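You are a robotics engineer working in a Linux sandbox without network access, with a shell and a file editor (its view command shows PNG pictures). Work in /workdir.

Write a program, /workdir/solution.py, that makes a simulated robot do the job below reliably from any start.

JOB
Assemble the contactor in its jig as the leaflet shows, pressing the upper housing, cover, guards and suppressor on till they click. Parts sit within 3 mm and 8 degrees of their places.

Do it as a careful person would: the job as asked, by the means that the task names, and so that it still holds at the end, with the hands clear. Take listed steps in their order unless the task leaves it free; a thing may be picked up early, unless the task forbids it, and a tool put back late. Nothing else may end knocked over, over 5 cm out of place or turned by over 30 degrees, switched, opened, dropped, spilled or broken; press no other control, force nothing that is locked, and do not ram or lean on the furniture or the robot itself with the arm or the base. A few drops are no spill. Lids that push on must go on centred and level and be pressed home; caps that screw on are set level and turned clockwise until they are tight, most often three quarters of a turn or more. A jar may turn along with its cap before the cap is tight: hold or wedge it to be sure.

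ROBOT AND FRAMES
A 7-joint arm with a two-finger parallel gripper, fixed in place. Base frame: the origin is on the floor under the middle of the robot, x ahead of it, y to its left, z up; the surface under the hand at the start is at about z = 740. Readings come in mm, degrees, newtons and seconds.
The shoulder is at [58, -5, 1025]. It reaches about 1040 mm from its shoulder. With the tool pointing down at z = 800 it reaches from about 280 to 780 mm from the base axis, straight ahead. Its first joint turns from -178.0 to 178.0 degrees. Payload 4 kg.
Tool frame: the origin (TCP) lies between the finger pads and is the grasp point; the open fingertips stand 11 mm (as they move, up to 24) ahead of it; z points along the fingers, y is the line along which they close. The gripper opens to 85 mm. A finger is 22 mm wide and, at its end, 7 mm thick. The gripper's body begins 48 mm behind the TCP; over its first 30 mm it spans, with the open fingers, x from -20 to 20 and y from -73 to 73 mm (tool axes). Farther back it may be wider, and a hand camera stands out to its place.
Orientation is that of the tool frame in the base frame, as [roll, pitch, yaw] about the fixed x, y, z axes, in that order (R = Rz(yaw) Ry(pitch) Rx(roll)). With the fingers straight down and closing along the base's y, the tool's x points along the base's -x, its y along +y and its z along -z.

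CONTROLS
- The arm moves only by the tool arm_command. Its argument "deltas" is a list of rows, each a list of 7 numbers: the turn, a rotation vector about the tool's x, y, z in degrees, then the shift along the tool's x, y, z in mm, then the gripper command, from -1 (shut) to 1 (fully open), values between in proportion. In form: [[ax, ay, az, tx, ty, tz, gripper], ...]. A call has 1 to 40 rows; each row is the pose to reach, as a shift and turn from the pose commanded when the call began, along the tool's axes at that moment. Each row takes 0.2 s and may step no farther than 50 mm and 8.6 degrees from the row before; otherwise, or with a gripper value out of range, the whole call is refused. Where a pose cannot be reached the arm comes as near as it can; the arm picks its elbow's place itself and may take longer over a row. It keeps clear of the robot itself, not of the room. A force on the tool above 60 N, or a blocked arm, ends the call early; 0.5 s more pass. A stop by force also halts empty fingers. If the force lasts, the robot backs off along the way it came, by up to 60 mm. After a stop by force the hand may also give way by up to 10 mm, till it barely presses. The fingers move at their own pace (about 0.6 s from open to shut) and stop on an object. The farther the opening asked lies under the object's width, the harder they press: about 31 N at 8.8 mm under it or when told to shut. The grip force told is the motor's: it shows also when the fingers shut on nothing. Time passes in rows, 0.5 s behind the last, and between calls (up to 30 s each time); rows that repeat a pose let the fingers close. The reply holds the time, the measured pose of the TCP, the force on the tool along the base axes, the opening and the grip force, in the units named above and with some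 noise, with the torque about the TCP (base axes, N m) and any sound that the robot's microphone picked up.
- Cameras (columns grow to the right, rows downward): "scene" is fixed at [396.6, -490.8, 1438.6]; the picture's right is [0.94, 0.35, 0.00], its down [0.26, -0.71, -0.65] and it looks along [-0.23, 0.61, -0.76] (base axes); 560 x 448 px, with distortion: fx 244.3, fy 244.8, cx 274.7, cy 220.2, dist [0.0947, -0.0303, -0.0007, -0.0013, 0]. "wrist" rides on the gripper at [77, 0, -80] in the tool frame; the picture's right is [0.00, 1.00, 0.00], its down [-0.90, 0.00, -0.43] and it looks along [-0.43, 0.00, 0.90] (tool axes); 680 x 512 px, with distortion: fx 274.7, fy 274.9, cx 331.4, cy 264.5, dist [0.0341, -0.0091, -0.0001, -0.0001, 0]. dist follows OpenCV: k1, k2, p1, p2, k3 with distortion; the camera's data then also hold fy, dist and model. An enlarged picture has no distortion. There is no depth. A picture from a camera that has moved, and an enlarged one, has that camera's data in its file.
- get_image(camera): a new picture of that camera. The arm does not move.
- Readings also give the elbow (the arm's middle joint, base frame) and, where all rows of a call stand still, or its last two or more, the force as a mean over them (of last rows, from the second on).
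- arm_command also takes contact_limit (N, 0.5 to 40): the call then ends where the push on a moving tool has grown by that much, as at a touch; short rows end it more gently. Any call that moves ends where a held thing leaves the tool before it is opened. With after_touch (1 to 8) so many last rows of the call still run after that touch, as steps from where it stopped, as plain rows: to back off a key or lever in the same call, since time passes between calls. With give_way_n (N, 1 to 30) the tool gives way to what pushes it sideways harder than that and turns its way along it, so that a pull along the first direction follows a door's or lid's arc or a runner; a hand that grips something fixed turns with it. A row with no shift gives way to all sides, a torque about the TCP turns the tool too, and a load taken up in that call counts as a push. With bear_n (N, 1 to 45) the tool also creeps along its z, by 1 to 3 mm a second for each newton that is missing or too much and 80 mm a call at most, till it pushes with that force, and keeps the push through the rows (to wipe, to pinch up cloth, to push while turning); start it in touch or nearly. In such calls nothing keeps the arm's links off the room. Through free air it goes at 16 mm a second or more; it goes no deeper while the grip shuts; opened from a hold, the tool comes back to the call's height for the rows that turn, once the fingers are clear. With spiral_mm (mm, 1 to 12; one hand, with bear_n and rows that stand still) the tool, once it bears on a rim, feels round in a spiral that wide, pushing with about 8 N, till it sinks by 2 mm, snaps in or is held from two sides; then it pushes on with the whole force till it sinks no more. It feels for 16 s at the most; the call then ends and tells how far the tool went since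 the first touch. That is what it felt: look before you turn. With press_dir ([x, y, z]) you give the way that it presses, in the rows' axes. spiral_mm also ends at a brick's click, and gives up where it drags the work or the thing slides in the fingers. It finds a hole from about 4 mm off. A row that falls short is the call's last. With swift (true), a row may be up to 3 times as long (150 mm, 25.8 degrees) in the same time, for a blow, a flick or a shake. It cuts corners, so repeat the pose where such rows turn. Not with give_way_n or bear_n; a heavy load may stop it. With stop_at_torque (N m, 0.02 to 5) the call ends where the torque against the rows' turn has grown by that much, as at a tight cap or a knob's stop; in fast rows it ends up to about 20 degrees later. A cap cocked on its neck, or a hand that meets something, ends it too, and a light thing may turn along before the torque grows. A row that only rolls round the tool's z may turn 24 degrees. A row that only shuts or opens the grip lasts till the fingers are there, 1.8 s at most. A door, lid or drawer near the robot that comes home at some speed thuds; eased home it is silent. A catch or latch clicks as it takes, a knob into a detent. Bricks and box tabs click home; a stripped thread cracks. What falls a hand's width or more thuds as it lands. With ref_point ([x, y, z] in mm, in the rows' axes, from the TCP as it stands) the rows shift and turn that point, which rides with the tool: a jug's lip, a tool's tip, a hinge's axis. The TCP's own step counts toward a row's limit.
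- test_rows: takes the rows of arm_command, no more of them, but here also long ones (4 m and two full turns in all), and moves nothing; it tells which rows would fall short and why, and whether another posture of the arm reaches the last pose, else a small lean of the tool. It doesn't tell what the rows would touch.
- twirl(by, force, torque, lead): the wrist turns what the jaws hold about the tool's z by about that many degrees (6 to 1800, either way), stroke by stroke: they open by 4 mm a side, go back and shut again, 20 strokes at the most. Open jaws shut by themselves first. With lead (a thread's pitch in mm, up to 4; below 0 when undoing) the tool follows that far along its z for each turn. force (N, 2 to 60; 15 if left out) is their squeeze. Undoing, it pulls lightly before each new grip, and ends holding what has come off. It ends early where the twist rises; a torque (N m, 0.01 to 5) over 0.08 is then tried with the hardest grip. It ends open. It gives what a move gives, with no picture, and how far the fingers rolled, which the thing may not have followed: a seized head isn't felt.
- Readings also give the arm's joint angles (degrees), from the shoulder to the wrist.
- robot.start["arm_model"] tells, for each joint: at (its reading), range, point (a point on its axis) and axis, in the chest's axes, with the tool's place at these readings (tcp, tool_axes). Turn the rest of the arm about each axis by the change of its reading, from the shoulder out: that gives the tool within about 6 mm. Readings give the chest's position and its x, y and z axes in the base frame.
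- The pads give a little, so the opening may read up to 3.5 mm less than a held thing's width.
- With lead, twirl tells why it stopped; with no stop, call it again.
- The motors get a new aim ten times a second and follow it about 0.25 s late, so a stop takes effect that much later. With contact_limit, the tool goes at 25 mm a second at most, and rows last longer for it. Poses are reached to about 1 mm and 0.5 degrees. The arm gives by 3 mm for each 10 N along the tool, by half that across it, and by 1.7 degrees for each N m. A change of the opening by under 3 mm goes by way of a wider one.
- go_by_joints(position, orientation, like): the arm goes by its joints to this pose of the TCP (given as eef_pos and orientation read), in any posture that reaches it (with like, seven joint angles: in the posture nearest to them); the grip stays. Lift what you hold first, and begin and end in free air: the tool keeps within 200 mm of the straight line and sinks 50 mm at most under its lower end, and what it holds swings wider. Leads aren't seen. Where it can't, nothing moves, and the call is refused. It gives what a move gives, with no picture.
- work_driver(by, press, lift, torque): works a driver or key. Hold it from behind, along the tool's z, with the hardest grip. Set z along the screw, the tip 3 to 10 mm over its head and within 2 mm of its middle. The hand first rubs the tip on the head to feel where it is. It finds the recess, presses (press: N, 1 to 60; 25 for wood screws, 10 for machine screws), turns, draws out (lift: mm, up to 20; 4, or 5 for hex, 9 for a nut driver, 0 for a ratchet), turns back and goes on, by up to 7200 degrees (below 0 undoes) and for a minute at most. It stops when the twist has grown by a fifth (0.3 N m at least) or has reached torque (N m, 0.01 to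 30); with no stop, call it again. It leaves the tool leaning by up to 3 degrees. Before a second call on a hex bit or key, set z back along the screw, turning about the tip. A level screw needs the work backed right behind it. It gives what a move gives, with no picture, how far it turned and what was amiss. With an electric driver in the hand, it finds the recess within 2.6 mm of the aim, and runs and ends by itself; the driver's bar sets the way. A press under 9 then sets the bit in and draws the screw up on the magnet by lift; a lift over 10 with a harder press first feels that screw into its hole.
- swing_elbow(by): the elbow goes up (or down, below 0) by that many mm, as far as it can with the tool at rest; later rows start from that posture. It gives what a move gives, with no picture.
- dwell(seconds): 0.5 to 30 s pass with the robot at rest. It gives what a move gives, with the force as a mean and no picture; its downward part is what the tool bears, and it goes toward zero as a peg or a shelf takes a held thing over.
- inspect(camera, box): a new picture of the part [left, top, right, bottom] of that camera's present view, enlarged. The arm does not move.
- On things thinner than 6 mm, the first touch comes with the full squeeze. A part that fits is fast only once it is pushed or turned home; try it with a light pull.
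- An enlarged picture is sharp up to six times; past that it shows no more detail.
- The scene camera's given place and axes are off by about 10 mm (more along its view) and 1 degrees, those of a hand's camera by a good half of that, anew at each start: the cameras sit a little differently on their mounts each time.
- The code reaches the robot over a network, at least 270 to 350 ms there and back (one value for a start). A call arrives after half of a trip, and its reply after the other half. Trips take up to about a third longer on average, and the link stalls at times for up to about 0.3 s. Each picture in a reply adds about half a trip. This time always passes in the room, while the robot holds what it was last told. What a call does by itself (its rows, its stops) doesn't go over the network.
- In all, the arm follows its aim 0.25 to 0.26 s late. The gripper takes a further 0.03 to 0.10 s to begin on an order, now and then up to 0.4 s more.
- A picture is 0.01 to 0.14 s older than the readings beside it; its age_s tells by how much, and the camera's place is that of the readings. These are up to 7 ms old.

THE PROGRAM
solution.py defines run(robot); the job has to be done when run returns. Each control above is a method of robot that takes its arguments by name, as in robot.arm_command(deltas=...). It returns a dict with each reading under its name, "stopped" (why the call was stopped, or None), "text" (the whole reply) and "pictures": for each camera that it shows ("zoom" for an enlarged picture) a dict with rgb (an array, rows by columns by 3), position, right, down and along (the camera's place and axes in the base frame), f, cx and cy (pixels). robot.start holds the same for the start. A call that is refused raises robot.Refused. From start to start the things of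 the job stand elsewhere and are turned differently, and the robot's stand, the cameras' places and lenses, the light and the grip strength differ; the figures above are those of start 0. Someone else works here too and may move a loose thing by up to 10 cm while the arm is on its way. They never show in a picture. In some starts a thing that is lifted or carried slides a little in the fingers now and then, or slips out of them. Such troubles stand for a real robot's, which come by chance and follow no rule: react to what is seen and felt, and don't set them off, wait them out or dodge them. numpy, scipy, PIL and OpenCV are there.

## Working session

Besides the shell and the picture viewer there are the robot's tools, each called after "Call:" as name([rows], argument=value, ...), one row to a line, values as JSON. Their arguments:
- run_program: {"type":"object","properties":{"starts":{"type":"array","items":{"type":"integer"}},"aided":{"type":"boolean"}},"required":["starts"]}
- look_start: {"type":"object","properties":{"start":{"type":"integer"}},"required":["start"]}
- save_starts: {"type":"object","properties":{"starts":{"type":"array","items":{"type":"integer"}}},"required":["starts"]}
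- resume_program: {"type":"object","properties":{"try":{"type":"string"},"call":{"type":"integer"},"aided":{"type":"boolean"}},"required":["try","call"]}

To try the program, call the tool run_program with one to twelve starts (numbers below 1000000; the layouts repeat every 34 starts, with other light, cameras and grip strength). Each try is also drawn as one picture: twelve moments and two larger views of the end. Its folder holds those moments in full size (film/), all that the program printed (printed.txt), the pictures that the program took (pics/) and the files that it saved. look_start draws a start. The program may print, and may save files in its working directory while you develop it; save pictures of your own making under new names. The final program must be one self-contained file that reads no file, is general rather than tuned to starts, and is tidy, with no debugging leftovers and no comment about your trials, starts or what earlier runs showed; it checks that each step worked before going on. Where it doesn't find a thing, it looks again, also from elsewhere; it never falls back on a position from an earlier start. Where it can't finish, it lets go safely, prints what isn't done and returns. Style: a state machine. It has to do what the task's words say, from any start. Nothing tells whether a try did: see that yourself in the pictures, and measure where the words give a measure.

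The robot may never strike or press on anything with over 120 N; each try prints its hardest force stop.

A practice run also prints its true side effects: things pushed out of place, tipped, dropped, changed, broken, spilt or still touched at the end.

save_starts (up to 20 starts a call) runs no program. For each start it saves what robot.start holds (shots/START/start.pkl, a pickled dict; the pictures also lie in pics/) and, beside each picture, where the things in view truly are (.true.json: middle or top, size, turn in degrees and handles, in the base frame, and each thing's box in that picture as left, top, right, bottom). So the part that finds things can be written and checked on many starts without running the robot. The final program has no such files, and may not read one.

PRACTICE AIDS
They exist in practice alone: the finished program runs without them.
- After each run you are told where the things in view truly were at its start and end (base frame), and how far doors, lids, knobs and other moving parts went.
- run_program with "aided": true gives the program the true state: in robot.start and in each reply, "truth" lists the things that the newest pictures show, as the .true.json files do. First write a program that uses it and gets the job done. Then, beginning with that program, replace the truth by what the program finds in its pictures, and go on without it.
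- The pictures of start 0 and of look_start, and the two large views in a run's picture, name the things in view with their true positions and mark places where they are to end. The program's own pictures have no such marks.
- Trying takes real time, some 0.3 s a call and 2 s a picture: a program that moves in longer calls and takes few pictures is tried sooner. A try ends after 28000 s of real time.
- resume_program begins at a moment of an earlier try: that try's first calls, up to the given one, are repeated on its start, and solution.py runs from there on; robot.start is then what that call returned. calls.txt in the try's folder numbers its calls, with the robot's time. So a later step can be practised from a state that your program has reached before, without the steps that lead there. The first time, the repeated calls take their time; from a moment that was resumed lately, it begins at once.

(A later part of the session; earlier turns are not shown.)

View /workdir/runs/035_start26/film.png

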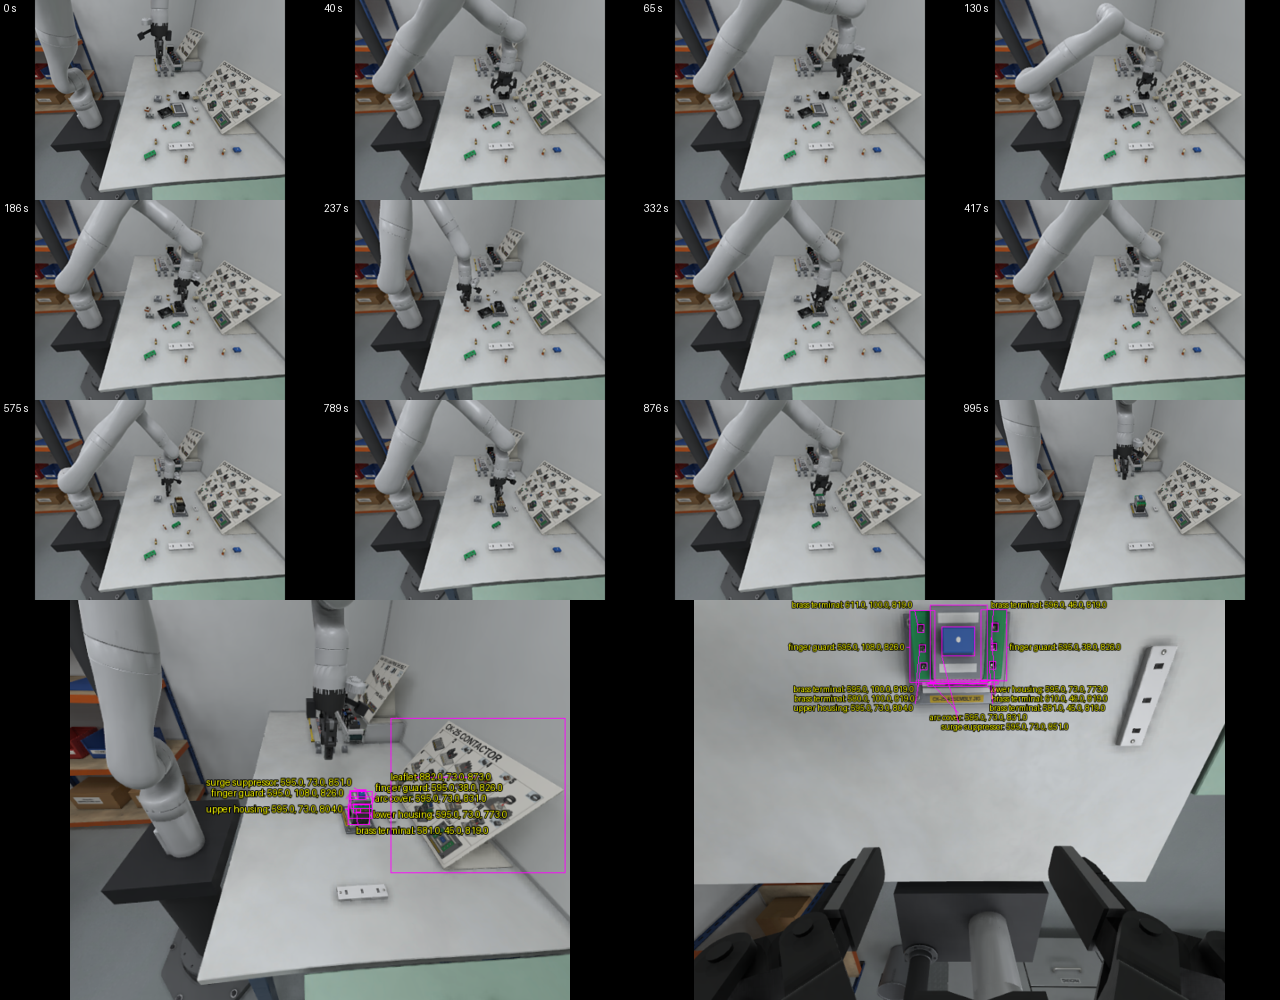

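```bash
cd /workdir; ls runs/035_start26 runs/035_start26/film; grep -n -i "guard" src/*.py | head -40
```

```text
runs/035_start26:
calls.txt
film
film.png
pics
printed.txt
solution.py

runs/035_start26/film:
00_0s.png
01_40s.png
02_65s.png
03_130s.png
04_186s.png
05_237s.png
06_332s.png
07_417s.png
08_575s.png
09_789s.png
10_876s.png
11_995s.png
src/2_shapes.py:187:GUARD = Shape(blocks(9.5, [23, 27], (0, 15), GREEN, 0.6) + blocks(9.5, [6.3, 8.7], (2, 15), GREEN)
src/2_shapes.py:238:    Kind('guard', GUARD, GREEN), Kind('suppressor', SUPPRESSOR, BLUE))}
src/4_bench.py:26:         *(step('guard', 5, (35.5 * side, 0, 30), 11, click=True, berth=2 * side) for side in (1, -1)),
src/4_bench.py:30:SURVEY_ORDER = ('guard', 'suppressor', 'carrier', 'terminal', 'bridge', 'coil', 'upper housing', 'lower housing',
src/6_arm.py:56:        guard = {'contact_limit': limit} if limit else {}
src/6_arm.py:57:        return self.go(between(self.tool, goal, 2 if limit else 12) + [goal] * 2, give_way_n=30, **guard)
```

Call:
run_program(starts=[29,30,31,32,33])

```text
start 29: the program ran to its end; ended at 1080 s after 499 calls; force stops 0; side effects: none; picture: runs/036_start29/film.png
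truly, at the start (base frame, mm): lower housing middle [411.0, 75.0, 763.0], turned -167.0 degrees; magnet core middle [524.0, 74.0, 755.0], turned 163.0 degrees; copper coil middle [632.0, 241.0, 751.0], turned -77.0 degrees; return spring middle [496.0, 0.0, 747.0], turned -132.0 degrees; contact carrier middle [593.0, 360.0, 757.0], turned -63.0 degrees; brass terminal middle [718.0, -211.0, 748.0], turned 40.0 degrees; brass terminal middle [647.0, -164.0, 748.0], turned -28.0 degrees; brass terminal middle [759.0, -275.0, 748.0], turned -90.0 degrees; brass terminal middle [617.0, 159.0, 748.0], turned -175.0 degrees; brass terminal middle [573.0, -69.0, 748.0], turned -20.0 degrees; brass terminal middle [632.0, -117.0, 748.0], turned -172.0 degrees; contact bridge middle [723.0, -118.0, 751.0], turned -80.0 degrees; contact bridge middle [474.0, -151.0, 751.0], turned 77.0 degrees; contact bridge middle [582.0, -151.0, 751.0], turned 88.0 degrees; upper housing middle [732.0, 177.0, 758.0], turned 101.0 degrees; arc cover middle [848.0, -311.0, 755.0], turned 4.0 degrees
truly, at the end (base frame, mm): lower housing middle [645.0, 23.0, 773.0], turned 90.0 degrees; brass terminal middle [646.0, 51.0, 819.0], turned 90.0 degrees; brass terminal middle [630.0, -3.0, 819.0], turned -90.0 degrees; brass terminal middle [660.0, -4.0, 819.0], turned -90.0 degrees; brass terminal middle [631.0, 50.0, 819.0], turned 90.0 degrees; brass terminal middle [660.0, 50.0, 819.0], turned 90.0 degrees; brass terminal middle [645.0, -3.0, 819.0], turned -90.0 degrees; upper housing middle [645.0, 23.0, 804.0], turned 90.0 degrees; arc cover middle [645.0, 23.0, 831.0], turned 91.0 degrees; finger guard middle [645.0, 59.0, 826.0], turned 90.0 degrees; finger guard middle [646.0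, -12.0, 826.0], turned 90.0 degrees; surge suppressor middle [645.0, 23.0, 851.0], turned -90.0 degrees; leaflet middle [924.0, 96.0, 873.0], turned -89.0 degrees
The contactor is assembled.

start 30: the program ran to its end; ended at 1241 s after 577 calls; force stops 0; side effects: none; picture: runs/036_start30/film.png
truly, at the start (base frame, mm): lower housing middle [432.0, 1.0, 763.0], turned -42.0 degrees; magnet core middle [565.0, 511.0, 755.0], turned -37.0 degrees; copper coil middle [458.0, 371.0, 751.0], turned 133.0 degrees; return spring middle [615.0, -7.0, 747.0], turned -79.0 degrees; contact carrier middle [400.0, 160.0, 757.0], turned -94.0 degrees; brass terminal middle [535.0, 346.0, 748.0], turned -54.0 degrees; brass terminal middle [652.0, 330.0, 748.0], turned -84.0 degrees; brass terminal middle [560.0, 25.0, 748.0], turned -23.0 degrees; brass terminal middle [611.0, -51.0, 748.0], turned 8.0 degrees; brass terminal middle [710.0, 42.0, 748.0], turned 60.0 degrees; brass terminal middle [521.0, -236.0, 748.0], turned 99.0 degrees; contact bridge middle [438.0, -236.0, 751.0], turned -63.0 degrees; contact bridge middle [681.0, 177.0, 751.0], turned -178.0 degrees; contact bridge middle [667.0, 125.0, 744.0], turned 78.0 degrees; upper housing middle [529.0, 260.0, 758.0], turned 52.0 degrees; arc cover middle [714.0, -55.0, 755.0], turned -77.0 degrees
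truly, at the end (base frame, mm): lower housing middle [595.0, 123.0, 773.0], turned -90.0 degrees; brass terminal middle [580.0, 96.0, 819.0], turned -90.0 degrees; brass terminal middle [596.0, 96.0, 819.0], turned -90.0 degrees; brass terminal middle [610.0, 95.0, 819.0], turned -90.0 degrees; brass terminal middle [580.0, 150.0, 819.0], turned 89.0 degrees; brass terminal middle [595.0, 150.0, 819.0], turned 90.0 degrees; brass terminal middle [611.0, 150.0, 819.0], turned 90.0 degrees; upper housing middle [595.0, 123.0, 804.0], turned 90.0 degrees; arc cover middle [595.0, 123.0, 831.0], turned -90.0 degrees; finger guard middle [595.0, 158.0, 826.0], turned 91.0 degrees; finger guard middle [595.0, 87.0, 826.0], turned 90.0 degrees; surge suppressor middle [595.0, 123.0, 851.0], turned -91.0 degrees; leaflet middle [882.0, 123.0, 873.0], turned -90.0 degrees
The contactor is assembled.

start 31: the program ran to its end; ended at 1072 s after 519 calls; force stops 0; side effects: none; picture: runs/036_start31/film.png
truly, at the start (base frame, mm): lower housing middle [645.0, 181.0, 763.0], turned 86.0 degrees; magnet core middle [777.0, 192.0, 755.0], turned 91.0 degrees; copper coil middle [519.0, 252.0, 751.0], turned 2.0 degrees; return spring middle [792.0, -125.0, 747.0], turned 19.0 degrees; contact carrier middle [641.0, 372.0, 757.0], turned 119.0 degrees; brass terminal middle [556.0, -135.0, 748.0], turned 90.0 degrees; brass terminal middle [586.0, -337.0, 748.0], turned 133.0 degrees; brass terminal middle [504.0, -107.0, 748.0], turned 93.0 degrees; brass terminal middle [553.0, -6.0, 748.0], turned -76.0 degrees; brass terminal middle [772.0, -18.0, 748.0], turned 9.0 degrees; contact bridge middle [560.0, -278.0, 751.0], turned 56.0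 degrees; contact bridge middle [480.0, -60.0, 751.0], turned 54.0 degrees; contact bridge middle [352.0, -126.0, 751.0], turned -53.0 degrees; upper housing middle [454.0, 146.0, 758.0], turned -135.0 degrees; arc cover middle [717.0, -111.0, 755.0], turned -19.0 degrees; finger guard middle [680.0, -305.0, 749.0], turned 64.0 degrees
truly, at the end (base frame, mm): lower housing middle [645.0, 24.0, 773.0], turned 90.0 degrees; brass terminal middle [645.0, -3.0, 819.0], turned -90.0 degrees; brass terminal middle [646.0, 50.0, 819.0], turned 90.0 degrees; brass terminal middle [631.0, -4.0, 819.0], turned -90.0 degrees; brass terminal middle [630.0, 51.0, 819.0], turned 90.0 degrees; brass terminal middle [660.0, 50.0, 819.0], turned 90.0 degrees; brass terminal middle [661.0, -3.0, 819.0], turned -90.0 degrees; upper housing middle [645.0, 24.0, 804.0], turned -90.0 degrees; arc cover middle [645.0, 24.0, 831.0], turned 90.0 degrees; finger guard middle [645.0, -12.0, 826.0], turned 90.0 degrees; finger guard middle [646.0, 59.0, 826.0], turned 90.0 degrees; surge suppressor middle [645.0, 24.0, 851.0], turned -91.0 degrees; leaflet middle [932.0, 23.0, 873.0], turned -90.0 degrees
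The contactor is assembled.

start 32: the program ran to its end; ended at 1001 s after 476 calls; force stops 0; side effects: none; picture: runs/036_start32/film.png
truly, at the start (base frame, mm): lower housing middle [486.0, 137.0, 763.0], turned 116.0 degrees; magnet core middle [677.0, 396.0, 755.0], turned -132.0 degrees; copper coil middle [314.0, 291.0, 751.0], turned 113.0 degrees; return spring middle [609.0, 490.0, 747.0], turned 142.0 degrees; contact carrier middle [539.0, 420.0, 757.0], turned 19.0 degrees; brass terminal middle [350.0, -91.0, 748.0], turned 100.0 degrees; brass terminal middle [609.0, -168.0, 748.0], turned 103.0 degrees; brass terminal middle [487.0, -189.0, 748.0], turned 146.0 degrees; brass terminal middle [648.0, -156.0, 748.0], turned 64.0 degrees; brass terminal middle [478.0, -43.0, 748.0], turned -179.0 degrees; brass terminal middle [659.0, 300.0, 748.0], turned -119.0 degrees; contact bridge middle [590.0, 55.0, 751.0], turned 140.0 degrees; contact bridge middle [365.0, 36.0, 751.0], turned 71.0 degrees; contact bridge middle [670.0, 218.0, 751.0], turned -11.0 degrees; upper housing middle [565.0, 315.0, 758.0], turned 123.0 degrees; arc cover middle [671.0, 81.0, 755.0], turned 92.0 degrees
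truly, at the end (base frame, mm): lower housing middle [595.0, 174.0, 773.0], turned 90.0 degrees; brass terminal middle [595.0, 200.0, 819.0], turned 90.0 degrees; brass terminal middle [580.0, 201.0, 819.0], turned 90.0 degrees; brass terminal middle [611.0, 147.0, 819.0], turned -90.0 degrees; brass terminal middle [611.0, 200.0, 819.0], turned 90.0 degrees; brass terminal middle [581.0, 147.0, 819.0], turned -90.0 degrees; brass terminal middle [596.0, 147.0, 819.0], turned -90.0 degrees; upper housing middle [595.0, 174.0, 804.0], turned 90.0 degrees; arc cover middle [595.0, 174.0, 831.0], turned 90.0 degrees; finger guard middle [596.0, 139.0, 826.0], turned -89.0 degrees; finger guard middle [595.0, 209.0, 826.0], turned 90.0 degrees; surge suppressor middle [595.0, 174.0, 851.0], turned 91.0 degrees; leaflet middle [882.0, 173.0, 873.0], turned -90.0 degrees
The contactor is assembled.

start 33: the program ran to its end; ended at 598 s after 302 calls; force stops 0; side effects: none; picture: runs/036_start33/film.png
truly, at the start (base frame, mm): lower housing middle [281.0, 563.0, 763.0], turned -20.0 degrees; magnet core middle [352.0, 776.0, 755.0], turned 156.0 degrees; copper coil middle [197.0, 759.0, 751.0], turned -121.0 degrees; return spring middle [505.0, 469.0, 747.0], turned -73.0 degrees; contact carrier middle [339.0, 633.0, 757.0], turned 111.0 degrees; brass terminal middle [252.0, 457.0, 748.0], turned -94.0 degrees; brass terminal middle [573.0, 382.0, 748.0], turned -62.0 degrees; brass terminal middle [601.0, 437.0, 748.0], turned 48.0 degrees; brass terminal middle [290.0, 405.0, 748.0], turned -162.0 degrees; brass terminal middle [371.0, 379.0, 748.0], turned -64.0 degrees; brass terminal middle [684.0, 484.0, 748.0], turned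 76.0 degrees; contact bridge middle [566.0, 459.0, 751.0], turned -122.0 degrees; contact bridge middle [414.0, 426.0, 751.0], turned -122.0 degrees; contact bridge middle [423.0, 250.0, 751.0], turned -58.0 degrees; upper housing middle [453.0, 695.0, 758.0], turned 0.0 degrees; arc cover middle [609.0, 517.0, 755.0], turned -133.0 degrees
truly, at the end (base frame, mm): lower housing middle [281.0, 563.0, 763.0], turned -20.0 degrees; magnet core middle [352.0, 776.0, 755.0], turned 156.0 degrees; copper coil middle [197.0, 759.0, 751.0], turned -121.0 degrees; return spring middle [505.0, 469.0, 747.0], turned -73.0 degrees; contact carrier middle [339.0, 633.0, 757.0], turned 111.0 degrees; brass terminal middle [252.0, 457.0, 748.0], turned -94.0 degrees; brass terminal middle [573.0, 382.0, 748.0], turned -62.0 degrees; brass terminal middle [601.0, 437.0, 748.0], turned 48.0 degrees; brass terminal middle [290.0, 405.0, 748.0], turned -162.0 degrees; brass terminal middle [371.0, 379.0, 748.0], turned -64.0 degrees; brass terminal middle [684.0, 484.0, 748.0], turned 76.0 degrees; contact bridge middle [566.0, 459.0, 751.0], turned -122.0 degrees; contact bridge middle [414.0, 426.0, 751.0], turned -122.0 degrees; contact bridge middle [423.0, 250.0, 751.0], turned -58.0 degrees; upper housing middle [453.0, 695.0, 758.0], turned 0.0 degrees; arc cover middle [609.0, 517.0, 755.0], turned -133.0 degrees
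Stopped: no success after 12 tries (search). Not put in: 1 x lower housing, 1 x core, 1 x coil, 1 x spring, 1 x carrier, 1 x upper housing, 6 x terminal, 3 x bridge, 1 x cover, 2 x guard, 1 x suppressor
```

View /workdir/runs/036_start33/film.png

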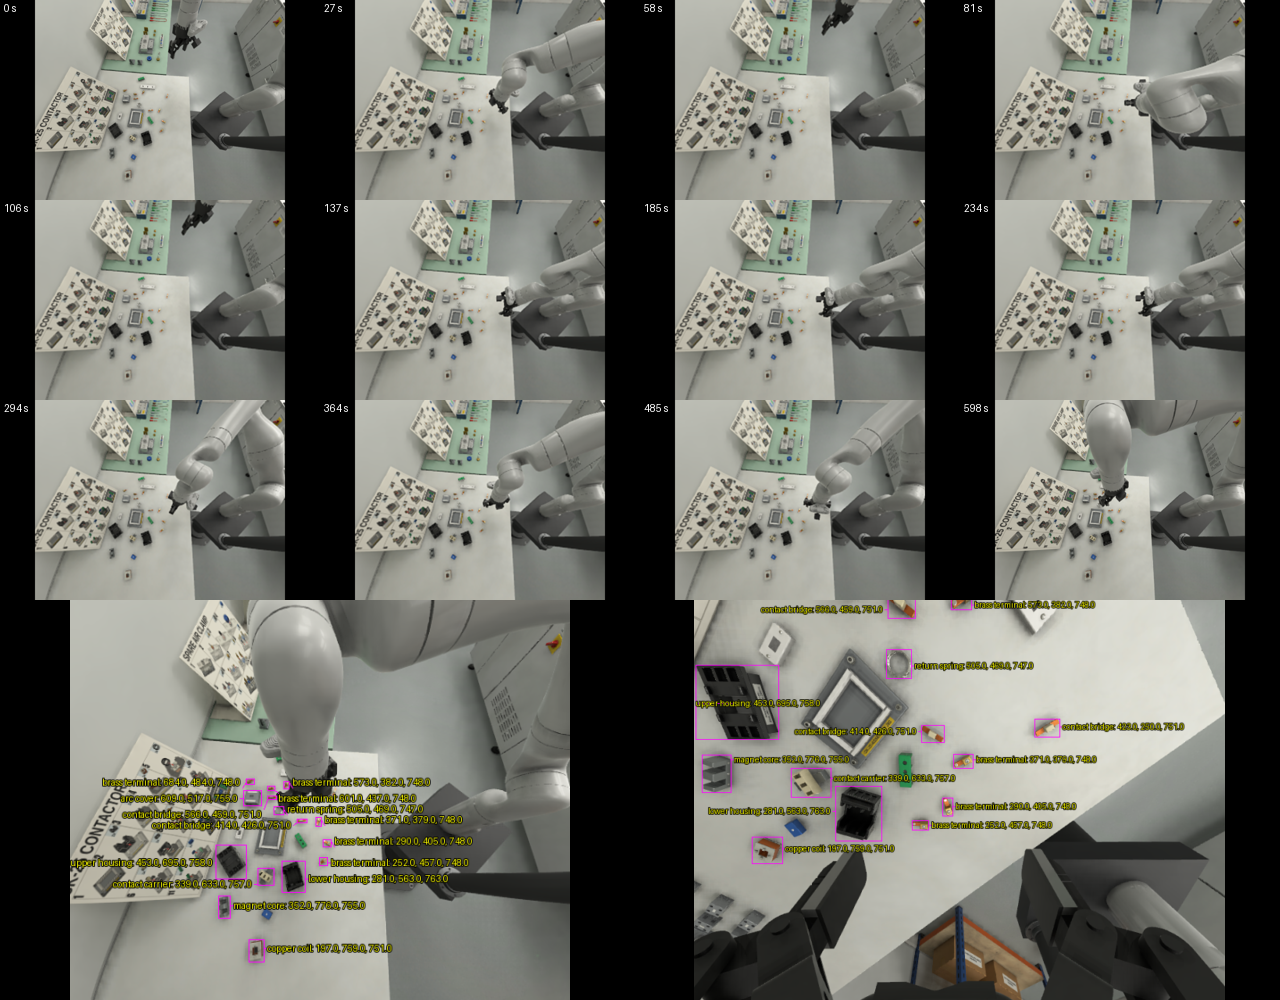

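```bash
cd /workdir && head -60 runs/036_start33/calls.txt | cut -c1-200; ls runs/036_start33/pics | wc -l; cat dev/off.py; cat dev/build.py
```

```text
1 8.4 s go_by_joints
2 9.5 s arm_command
3 10.8 s dwell
4 11.2 s inspect
5 15.8 s arm_command
6 17.1 s dwell
7 17.5 s inspect
8 21.1 s arm_command
9 22.4 s dwell
10 22.8 s inspect
11 26.1 s arm_command
12 27.4 s dwell
13 27.8 s inspect
14 31.3 s arm_command
15 32.7 s dwell
16 33.0 s inspect
17 37.9 s arm_command
18 39.2 s dwell
19 39.6 s inspect
20 43.8 s arm_command
21 45.2 s dwell
22 45.5 s inspect
23 48.8 s arm_command
24 50.1 s dwell
25 50.5 s inspect
26 57.7 s go_by_joints
27 58.7 s arm_command
28 60.1 s dwell
29 60.4 s inspect
30 65.0 s arm_command
31 66.3 s dwell
32 66.7 s inspect
33 70.1 s arm_command
34 71.5 s dwell
35 71.8 s inspect
36 74.8 s arm_command
37 76.2 s dwell
38 76.5 s inspect
39 80.0 s arm_command
40 81.3 s dwell
41 81.7 s inspect
42 86.5 s arm_command
43 87.9 s dwell
44 88.2 s inspect
45 92.7 s arm_command
46 94.0 s dwell
47 94.4 s inspect
48 97.6 s arm_command
49 99.0 s dwell
50 99.3 s inspect
51 106.5 s go_by_joints
52 107.5 s arm_command
53 108.9 s dwell
54 109.3 s inspect
55 113.9 s arm_command
56 115.3 s dwell
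57 115.7 s inspect
58 119.1 s arm_command
59 120.5 s dwell
60 120.8 s inspect
196
# offline look at a run of the final build
from lib import *
import json
class Run:
    def __init__(s,run):
        s.d=f'/workdir/runs/{run}/pics/'; s.ns=sorted(int(os.path.basename(f).split('_')[0]) for f in glob.glob(s.d+'*_zoom.png'))
        s.mount=MOUNT0; s.cast=None; v=s.view(s.ns[0]); jig=find_jig(v)
        shots=[(s.view(n).tool,s.view(n)) for n in s.ns[1:8]]
        f=calibrate(shots,MOUNT0,jig); f=calibrate(shots,*f[:2]); s.mount,s.jig,s.res=f
    def view(s,n,width=85):
        j=json.load(open(s.d+'%03d_zoom.json'%n)); rgb=np.ascontiguousarray(cv2.imread(s.d+'%03d_zoom.png'%n)[...,::-1])
        C=np.eye(4); C[:3]=np.transpose([j[k] for k in ('right','down','along','position')]); C[:3,:3]=Rotation.from_matrix(C[:3,:3]).as_matrix()
        tool=C@inv(MOUNT0)
        if s.cast is None: s.cast=cast_of(rgb)
        v=View(dict(rgb=rgb,f=j['f'],cx=j['cx'],cy=j['cy']),tool@s.mount,s.cast,fingers(tool,width)); v.tool=tool; return v
    def j(s,T): 
        T=inv(s.jig)@T; return '%s r%s'%(T[:3,3],Rotation.from_matrix(T[:3,:3]).as_euler('xyz',degrees=True).round(1))
import glob,sys,argparse,pickle,base64
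ap=argparse.ArgumentParser(); ap.add_argument('--final',action='store_true'); ap.add_argument('--stop',type=int,default=99); ap.add_argument('--resume'); ap.add_argument('--step',type=int); ap.add_argument('--extra'); ap.add_argument('--limit',type=int,default=2400); ap.add_argument('--tries',type=int,default=2)
ap.add_argument('--call',type=int); a=ap.parse_args()
src=''.join(open(f).read() for f in sorted(glob.glob('/workdir/src/[1-9]_*.py')))
if not a.final:
    res=None; call=0
    if a.resume:
        ck=pickle.load(open(f'/workdir/runs/{a.resume}/ck.pkl','rb')); call=a.call or min(n for n,c in ck.items() if c['step']==a.step)
        res=base64.b64encode(pickle.dumps(ck[call])).decode(); print('resume at call',call)
    src+=f'\nLIMIT={a.limit}\nTRIES={a.tries}\nSTOP={a.stop}\nRESUME={res!r}\nCALL0={call}\n'+open('/workdir/dev/wrap.py').read()
    if a.extra: src+=open(a.extra).read()
open('/workdir/solution.py','w').write(src); compile(src,'s','exec'); print(len(src.split('\n')),'lines')
```

```bash
cd /workdir && cat src/7_job.py
```

```text
# ---------------------------------------------------------------- the state machine

State = enum.Enum('State', 'FIND_JIG CALIBRATE SURVEY CHOOSE MEASURE STUDY SEEK DRAG PICK PUT_DOWN AIM INSERT '
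                           'WITHDRAW PRESS RELEASE CHECK RELATCH RECOVER FINISH GIVE_UP DONE')


class Stopped(Exception):
    """The arm did not get where it was sent, or the part left the hand on the way."""


class Exhausted(Exception):
    """A step has been tried as often as makes sense."""


WIDE_BOX = (60, 60, 620, 380)
# Views of the jig for calibration: distance, yaw, pitch and the angle off the picture's middle.
CALIBRATION = ((230, 0, 0, 25), (230, -80, 0, 5), (230, -150, 0, 5), (330, -90, 20, 0), (230, 0, 25, 0),
               (230, 80, 0, 5), (230, 150, 0, 5))
IN_HAND = (3, 0.3, 3, 0.6, 10, 0.6)     # how far a held part may have slid, in the tool's axes
UNMOVED = (0.6, 0.3, 0.05, 0.6, 3, 0.6)
HOVER_HEIGHT = 60           # of the fingertips above the table, where a part is measured before it is taken
MOST = {'look': 40, 'search': 12, 'plan': 14, 'pick': 12, 'insertion': 8, 'stop': 12}       # tries for one part


class Job:
    """Each state is a method that does its work and returns the state that follows."""

    def __init__(self, robot):
        self.arm = Arm(robot)
        self.eye = Eye(robot, self.arm)
        self.jig = self.bench = self.planner = self.thing = self.plan = None
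        self.held = None        # the held part's pose in the tool's frame
        self.last_place = None  # where the part was last known to be
        self.spot = None        # the next place to study, and how far round it
        self.tries = collections.Counter()
        self.tried = []         # grasps of the present step that failed, or were to right a fallen part
        self.surveys = 0
        self.reason = ''

    def run(self):
        state = State.FIND_JIG
        while state is not State.DONE:
            state = self.advance(state)

    def advance(self, state):
        try:
            return getattr(self, state.name.lower())()
        except (Stopped, self.arm.robot.Refused):
            return State.DONE if state in (State.FINISH, State.GIVE_UP) else State.RECOVER
        except Exhausted as error:
            self.reason = str(error)
            return State.GIVE_UP

    def count(self, sort):
        """Count one more try of a sort for the present step, and tell how many there have been."""
        self.tries[sort] += 1
        if self.tries[sort] > MOST[sort]:
            raise Exhausted(f'no success after {MOST[sort]} tries ({sort})')
        return self.tries[sort]

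    def travel(self, goal, opening=None):
        """Carry the hand, and what it holds, over everything to a pose."""
        arm, bench = self.arm, self.bench
        if self.held is None:
            arm.opening = arm.opening if opening is None else opening
            boxes = hand_boxes(min(arm.opening, arm.width), max(arm.opening, arm.width))
        else:
            corners = around(self.thing.kind.shape, self.held)
            corners[:, 1] = np.abs(corners[:, 1])
            boxes = np.r_[hand_boxes(arm.width, arm.width), [[corners.min(0) * (1, 0, 1), corners.max(0)]]]
        way = route(arm.tool, goal, Obstacles(bench.bodies(), bench.level), boxes,
                    *((bench.level + HOVER_HEIGHT - 2, 35) if self.held is None else (bench.floor(), 20)))
        if not arm.go(way) or (self.held is not None and not self.holds()):
            raise Stopped

    def vantage(self, place, distance, yaw, pitch, aside):
        """The free pose within reach that is nearest to the given one for looking at a place."""
        obstacles = Obstacles(self.bench.bodies(), self.bench.level)
        azimuth = heading(place - SHOULDER)
        changes = itertools.product((1, 1.25, 1.6), (0, 0.5, 1), range(-40, 61, 5))
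        for farther, turn, slant in sorted(changes, key=lambda c: 80 * c[0] + 20 * c[1] + abs(c[2])):
            T = self.eye.vantage(place, farther * distance, yaw + turn * wrap(azimuth - yaw), pitch + slant, aside)
            if reachable(T, 15) and obstacles.clearance(T, hand_boxes(0, WIDEST), 15) >= 15:
                return T
        raise Stopped

    def overlook(self, place, distance):
        """A picture of the table round a place, from as nearly above it as the arm reaches."""
        self.travel(self.vantage(place, distance, heading(self.bench.jig[:, 1]), 9.5, 16), WIDEST)
        return self.eye.picture((161, 57, 501, 313))

    def find_jig(self):
        self.count('search')
        for yaw in (0, 25, -25, 50, -50):
            T = pose(rz=yaw) @ tool_pose((560, 0, 1080), 0, 20)
            self.arm.go_by_joints(T)
            self.arm.grip(WIDEST)
            self.jig = find_jig(self.eye.picture(WIDE_BOX))
            if self.jig is not None:
                self.bench = Bench(self.jig)
                return State.CALIBRATE
        raise Exhausted('the jig was not found')

    def calibrate(self):
        arm, eye, shots = self.arm, self.eye, []
        azimuth, jig = heading(self.jig[:3, 3] - SHOULDER), self.jig
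        for distance, yaw, pitch, aside in CALIBRATION:
            self.travel(eye.vantage(jig[:3, 3] + 10 * UP, distance, azimuth + yaw, pitch, aside))
            view = eye.look(around(JIG, jig, 12))
            shots.append((arm.tool, view))
        found = calibrate(shots, eye.mount, jig)
        found = found and calibrate(shots, *found[:2])
        if not found or found[2] > 0.8:
            return State.FIND_JIG
        eye.mount, self.bench = found[0], Bench(found[1])
        self.tries.clear()
        self.travel(tool_pose(np.r_[apply(found[1], (0, -70, 0))[:2], 1080], azimuth, 20))
        self.bench.find_leaflet(eye.picture(WIDE_BOX))
        return State.SURVEY

    def survey(self):
        """Look over the whole work area; each time from other places."""
        bench, shift = self.bench, (self.surveys % 3) * np.array([-45, -35, 0])
        places = [apply(bench.jig, shift + (x * way, y, 0)) for y, way in ((160, 1), (-35, -1), (-230, 1))
                  for x in (-250, 0, 250)]
        views = [self.overlook(place, 330) for place in places]
        self.surveys += 1
        bench.measure_leaflet(views[:3])
        bench.find_racks(views)
        bench.sighted = []
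        bench.read(views)
        self.last_place = bench.jig[:3, 3]
        return State.CHOOSE

    def choose(self):
        """Decide which part to take next, or where to look for one that is missing."""
        bench = self.bench
        if self.arm.catches < bench.catches() and self.tries['relatch'] < 3:
            return State.RELATCH
        if len(bench.seated) == len(STEPS):
            return State.FINISH
        kind, self.planner = bench.step.kind, Planner(bench, self.tried)
        things = bench.loose(kind)
        if len(things) < bench.needed(kind):
            return self.search()
        things = [thing for thing in things if bench.on_assembly(thing)] or things
        upright = [thing for thing in things if thing.upright and things[-1].score > LIKELY]
        plans = [(self.planner.plan(thing, only_direct=True), thing) for thing in upright]
        self.plan, self.thing = min((pair for pair in plans if pair[0]), key=lambda pair: pair[0].cost,
                                    default=(None, things[-1]))
        if self.thing.score > LIKELY:
            self.last_place = self.thing.middle
        # One picture can mislead about the turns of a spring, and about a part that has fallen.
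        return State.MEASURE if self.plan and not (kind.shape.see_through or self.tries['pick']) else self.look_again()

    def look_again(self):
        self.spot = self.thing.middle, 0.4 * self.thing.kind.shape.radius + 10
        return State.STUDY

    def search(self):
        """Widen the search for a missing part: round its last place, on things there, on the assembly, everywhere."""
        bench, (lap, stage) = self.bench, divmod(self.count('search') - 1, 4)
        place = np.r_[self.last_place[:2], bench.level + 18] if stage == 1 else np.r_[bench.jig[:2, 3], bench.top() + 4]
        self.thing, self.spot = None, (place, 25 if lap % 2 else 50)
        return (State.SEEK, State.STUDY, State.STUDY, State.SURVEY)[stage]

    def seek(self):
        """Look round the place where a part was last known to be."""
        view = self.overlook(np.r_[self.last_place[:2], self.bench.level], 380)
        self.bench.doubt(view)
        self.bench.read([view])
        return State.CHOOSE

    def hover(self):
        """Where the hand waits before it comes straight at the part."""
        tool = self.thing.pose @ self.plan.grasp.tool
        tip = apply(tool, (0, 0, fingertip(self.plan.opening)))[2]
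        top = around(*self.thing.body)[:, 2].max()
        return backed(tool, min(max(self.bench.level + HOVER_HEIGHT - tip, top + 22 - tip) / -tool[2, 2], 70))

    def measure(self):
        """From just above the part, see that it still lies as it did, and exactly where."""
        bench, thing = self.bench, self.thing
        self.count('look')
        self.travel(self.hover(), self.plan.opening)
        view = self.eye.look(around(*thing.body, 10))
        bench.forget(thing)
        turned = [twisted(thing.pose, np.radians([0, 0, 0, 0, 0, a]), thing.middle) for a in (-8, 0, 8)]
        self.thing = match([view], thing.kind, turned, 7, bench.known())
        upturned = match([view], thing.kind, [self.thing.pose @ thing.kind.flip], 4, bench.known())
        bench.add([self.thing])
        if self.thing.score < FAINT:
            return self.search()
        sure = self.thing.score > max(CLEAR, upturned.score)
        self.plan = sure and self.planner.plan(self.thing, self.plan, only_direct=True)
        return State.PICK if self.plan else self.look_again()

    def study(self):
        """Look at a place from three sides, and work out what lies there and how."""
        bench, (place, within), kind, views = self.bench, self.spot, self.bench.step.kind, []
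        self.count('look')
        room = place + (kind.shape.radius + within) * np.r_[np.eye(3), -np.eye(3)] * (1, 1, 0.5)
        for turn, aside in ((0, 25), (-80, 5), (80, 5)):
            self.travel(self.vantage(place, 200, heading(place - SHOULDER) + turn, 0, aside), WIDEST)
            views.append(self.eye.look(room))
        bench.forget(self.thing)
        found = (self.arm.clicked or not bench.step.click) and bench.see_seated(views, bench.seat())
        if found:
            return self.next_step(found)
        found = bench.identify(views, place, within)
        if found.score < LIKELY:
            return State.CHOOSE
        found.score = max(found.score, CLEAR + 0.01)
        bench.sighted = [thing for thing in bench.sighted if not thing.overlaps(found)]
        bench.add([found])
        if found.kind is not kind:
            return State.CHOOSE
        self.thing, self.plan = found, self.planner.plan(found)
        if self.count('plan') % 2 and not self.plan:
            self.plan = self.planner.extraction(found)
        return State.PICK if self.plan else State.DRAG

    def drag(self):
        """Draw a part that the fingers cannot get round into the open, with their tips on top of it."""
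        arm, dragging = self.arm, self.planner.dragging(self.thing)
        if dragging:
            tool, shift = dragging
            self.travel(backed(tool, STANDOFF), 0)
            if arm.glide(backed(tool, 14), 4) and not arm.glide(backed(tool, -8), 2):
                arm.bear(4, 3, shift, give_way_n=6)
            arm.glide(backed(arm.tool, 25))
        return self.look_again()

    def pick(self):
        arm, thing, grasp = self.arm, self.thing, self.plan.grasp
        self.count('pick')
        tool, hover = thing.pose @ grasp.tool, self.hover()
        above = min(around(thing.kind.shape, inv(grasp.tool))[:, 2].min() - fingertip(self.plan.opening) - 3, -5)
        twins = [twin @ grasp.tool for twin in thing.kind.twins]
        self.travel(hover, self.plan.opening)
        if arm.glide(backed(tool, -above), 4) and arm.settle(backed(tool, -above), 0.7) and arm.glide(tool, 4):
            before = arm.tool
            arm.grip(0)
            if self.holds() and -4 < arm.width - grasp.width < 1.5:
                self.held = gripped(inv(before) @ thing.pose, inv(grasp.tool))
                self.bench.forget(thing)
                self.tries['search'] = 0
                self.tried += twins if thing.kind.rest_of(thing.pose)[0] else []
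                if not arm.glide(shifted(arm.tool, 20 * UP)):
                    raise Stopped
                return State.AIM if self.plan.final else State.PUT_DOWN
            arm.grip(self.plan.opening)
        self.tried += twins
        arm.glide(hover)
        return self.look_again()

    def holds(self):
        return abs(self.arm.width - self.plan.grasp.width) < min(5, self.plan.grasp.width / 2)

    def see_held(self, view):
        """Measure how the part lies in the hand; tell whether it shows there, and whether it has slid."""
        kind, tool = self.thing.kind, self.arm.tool
        expected = tool @ self.held
        T = fit([view], kind.shape, expected, UNMOVED, tool[:3, :3], reach=2)
        unmoved = Thing(kind, T, grade([view], kind.shape, T))
        moved = polish([view], kind, expected, IN_HAND, [], grade, tool[:3, :3])
        found = moved if moved.score > unmoved.score + 0.05 else unmoved
        self.held = inv(tool) @ found.pose
        return found.score > LIKELY, found is moved

    def set_aside(self):
        self.plan = self.planner.setting_aside(self.plan, self.thing, self.held)
        return State.PUT_DOWN

    def put_down(self):
        """Lower the part on to the table until it touches, and let go."""
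        arm, tool = self.arm, self.plan.goal @ inv(self.held)
        self.travel(shifted(tool, 20 * UP))
        if arm.glide(shifted(tool, 8 * UP), 2):
            arm.glide(shifted(tool, -4 * UP), 2)
        arm.relax()
        self.thing.pose, self.held = arm.tool @ self.held, None
        arm.grip(min(self.plan.grasp.width + 20, WIDEST))
        arm.glide(backed(arm.tool, 35))
        self.bench.add([self.thing])
        self.last_place = self.thing.middle
        return self.look_again()

    def seat(self):
        """Where the part in hand goes, turned as planned."""
        return self.bench.seat() @ inv(self.planner.seats[0]) @ self.plan.goal

    def over_seat(self, height):
        """The tool's pose with the held part so high above its seat."""
        return shifted(self.seat() @ inv(self.held), height * UP)

    def height(self):
        """How far the held part is above its seat."""
        return (self.arm.tool @ self.held)[2, 3] - self.bench.seat()[2, 3]

    def aim(self):
        """Hold the part over the assembly and measure both in one picture."""
        arm, bench, shape = self.arm, self.bench, self.thing.kind.shape
        self.travel(self.over_seat(bench.top() + 10 - bench.seat()[2, 3]))
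        view = self.eye.look(np.r_[around(shape, arm.tool @ self.held, 4), around(shape, bench.seat(), 6)])
        seen, has_slid = self.see_held(view)
        bench.measure_host(view, [(shape, arm.tool @ self.held)])
        plan = self.planner.amended(self.plan, self.held) if has_slid else self.plan
        if not plan or (not seen and self.tries['pick'] < 3):
            return self.set_aside()
        self.plan = plan
        return State.INSERT

    def home(self):
        return self.height() < self.plan.gap + 1.6

    def insert(self):
        """Lower the part into its seat, and feel for the seat if it stops on a rim."""
        arm, step, berth = self.arm, self.bench.step, self.bench.berth(self.bench.step)
        self.count('insertion')
        arm.clicked = False
        arm.settle(shifted(self.over_seat(self.height()), berth), 0.8)
        if arm.glide(shifted(self.over_seat(step.entry + 2.5), berth), 4):
            arm.settle(self.over_seat(step.entry + 2))
            arm.glide(shifted(arm.tool, ((self.plan.gap or -1.5) - self.height()) * UP), 5)
        if not self.home() and not self.plan.gap:
            arm.bear(10, 8)
        if not self.home() and not (step.click and self.height() < 3.5):
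            arm.bear(8, 2, spiral_mm=2.5)
        if step.click and self.height() < 3.5:
            return State.PRESS
        return State.RELEASE if self.home() else State.WITHDRAW

    def withdraw(self):
        """Lift a part that did not go in, and aim again; every other time, take it afresh."""
        arm = self.arm
        arm.relax()
        if not arm.glide(shifted(arm.tool, (self.bench.top() + 8 - (arm.tool @ self.held)[2, 3]) * UP)):
            raise Stopped
        return State.AIM if self.tries['insertion'] % 2 else self.set_aside()

    def press(self):
        """Press harder and harder until the part clicks; if none is heard, try it with a light pull."""
        arm, berth = self.arm, self.bench.berth(self.bench.step)
        for force, inward in ((10, 0), (10, 1), (20, 0), (32, 0)):
            if not arm.clicked:
                arm.bear(force, shift=-inward * berth)
        if not arm.clicked:
            arm.relax()
            pressed = arm.tool
            arm.glide(shifted(pressed, 4 * UP))
            if arm.force[2] > -2:
                return State.WITHDRAW
            arm.glide(pressed, 8)
        return State.RELEASE

    def let_go(self, width, top):
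        """Open the fingers, and draw them out to above a height without taking anything along."""
        arm, start = self.arm, self.arm.tool
        clear = (top + 12 - apply(start, (0, 0, fingertip(width)))[2]) * UP
        for play, limit in ((RELEASE, 2.5), (RELEASE - 2.5, 2.5), (RELEASE + 4, 2.5), (RELEASE, 15)):
            arm.grip(width + play)
            arm.rest()
            arm.relax()
            if arm.glide(shifted(arm.tool, clear), limit):
                return
            arm.glide(start, 10)
        raise Stopped

    def release(self):
        self.arm.relax()
        self.thing.pose, self.held = self.arm.tool @ self.held, None
        self.let_go(self.plan.grasp.width, max(self.bench.top(), around(*self.thing.body)[:, 2].max()))
        return State.CHECK

    def check(self):
        """See that the part sits in its seat, if need be from several sides."""
        arm, bench, kind = self.arm, self.bench, self.thing.kind
        seat, yaw = self.seat(), yaw_of(arm.tool)
        arm.opening = WIDEST
        arm.go(between(arm.tool, shifted(arm.tool, 25 * UP)))
        for turn in (0, 90, -90):
            if turn:
                self.travel(self.vantage(apply(seat, kind.shape.middle), 170, yaw + turn, 0, 0))
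            found = bench.see_seated([self.eye.look(around(kind.shape, seat, 6))], seat)
            if found:
                return self.next_step(found)
        self.last_place = self.thing.middle
        return self.look_again()

    def next_step(self, seated):
        self.bench.seated.append(seated)
        self.tries.clear()
        self.tried.clear()
        self.arm.clicked = False
        return State.CHOOSE

    def relatch(self):
        """A catch has let go: take hold of each part that has one, the last part first, and press it home again."""
        arm, bench = self.arm, self.bench
        self.tries['relatch'] += 1
        for step, thing in reversed(list(zip(STEPS, bench.seated))):
            if step.click and arm.catches < bench.catches():
                width, tip = 2 * thing.kind.shape.bounds[1, 1], thing.middle + 2 * bench.berth(step) + 4 * UP
                tools = [tool_pose(tip + fingertip(width) * UP, heading(thing.pose[:, 0]) + turn) for turn in (0, 180)]
                tool = min(tools, key=lambda T: abs(twist_of(T)))
                self.travel(backed(tool, bench.top() + 10 - tip[2]), width + 12)
                if arm.glide(tool, 4) and arm.settle(tool):
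                    arm.grip(0)
                    arm.bear(10)
                    arm.relax()
                self.let_go(width, bench.top())
        arm.clicked = False
        return State.CHOOSE

    def recover(self):
        """After a stop on the way: see whether the part is still held, get clear and start afresh."""
        arm = self.arm
        self.count('stop')
        arm.rest(1)
        if self.held is not None and not self.holds():
            self.last_place, self.held = apply(arm.tool, (0, 0, 20)), None
            return self.search()
        high = shifted(arm.tool, max(0, TABLE + 240 - arm.tool[2, 3]) * UP)
        arm.go(list(itertools.takewhile(reachable, between(arm.tool, high, 20))))
        arm.go_by_joints(pose(rz=heading(arm.tool[:, 3])) @ tool_pose((520, 0, TABLE + 290), 0))
        if self.held is not None:
            return State.AIM if self.plan.final else State.PUT_DOWN
        return State.CHOOSE if self.surveys else State.FIND_JIG

    def park(self):
        self.travel(tool_pose(np.r_[apply(self.bench.jig, (0, -120, 0))[:2], 1020], 0))

    def finish(self):
        fast = self.arm.catches >= self.bench.catches()
        print('The contactor is assembled.' if fast else 'All parts are in place, but a catch was not heard to take.')
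        self.park()
        return State.DONE

    def give_up(self):
        """Tell what is not done, set down what the hand holds and get out of the way."""
        left = collections.Counter(step.kind.name for step in STEPS[len(self.bench.seated) if self.bench else 0:])
        print(f'Stopped: {self.reason}. Not put in:', ', '.join(f'{n} x {name}' for name, n in left.items()))
        if self.held is not None:
            self.set_aside()
            self.put_down()
        if self.bench:
            self.park()
        return State.DONE


def run(robot):
    Job(robot).run()
```

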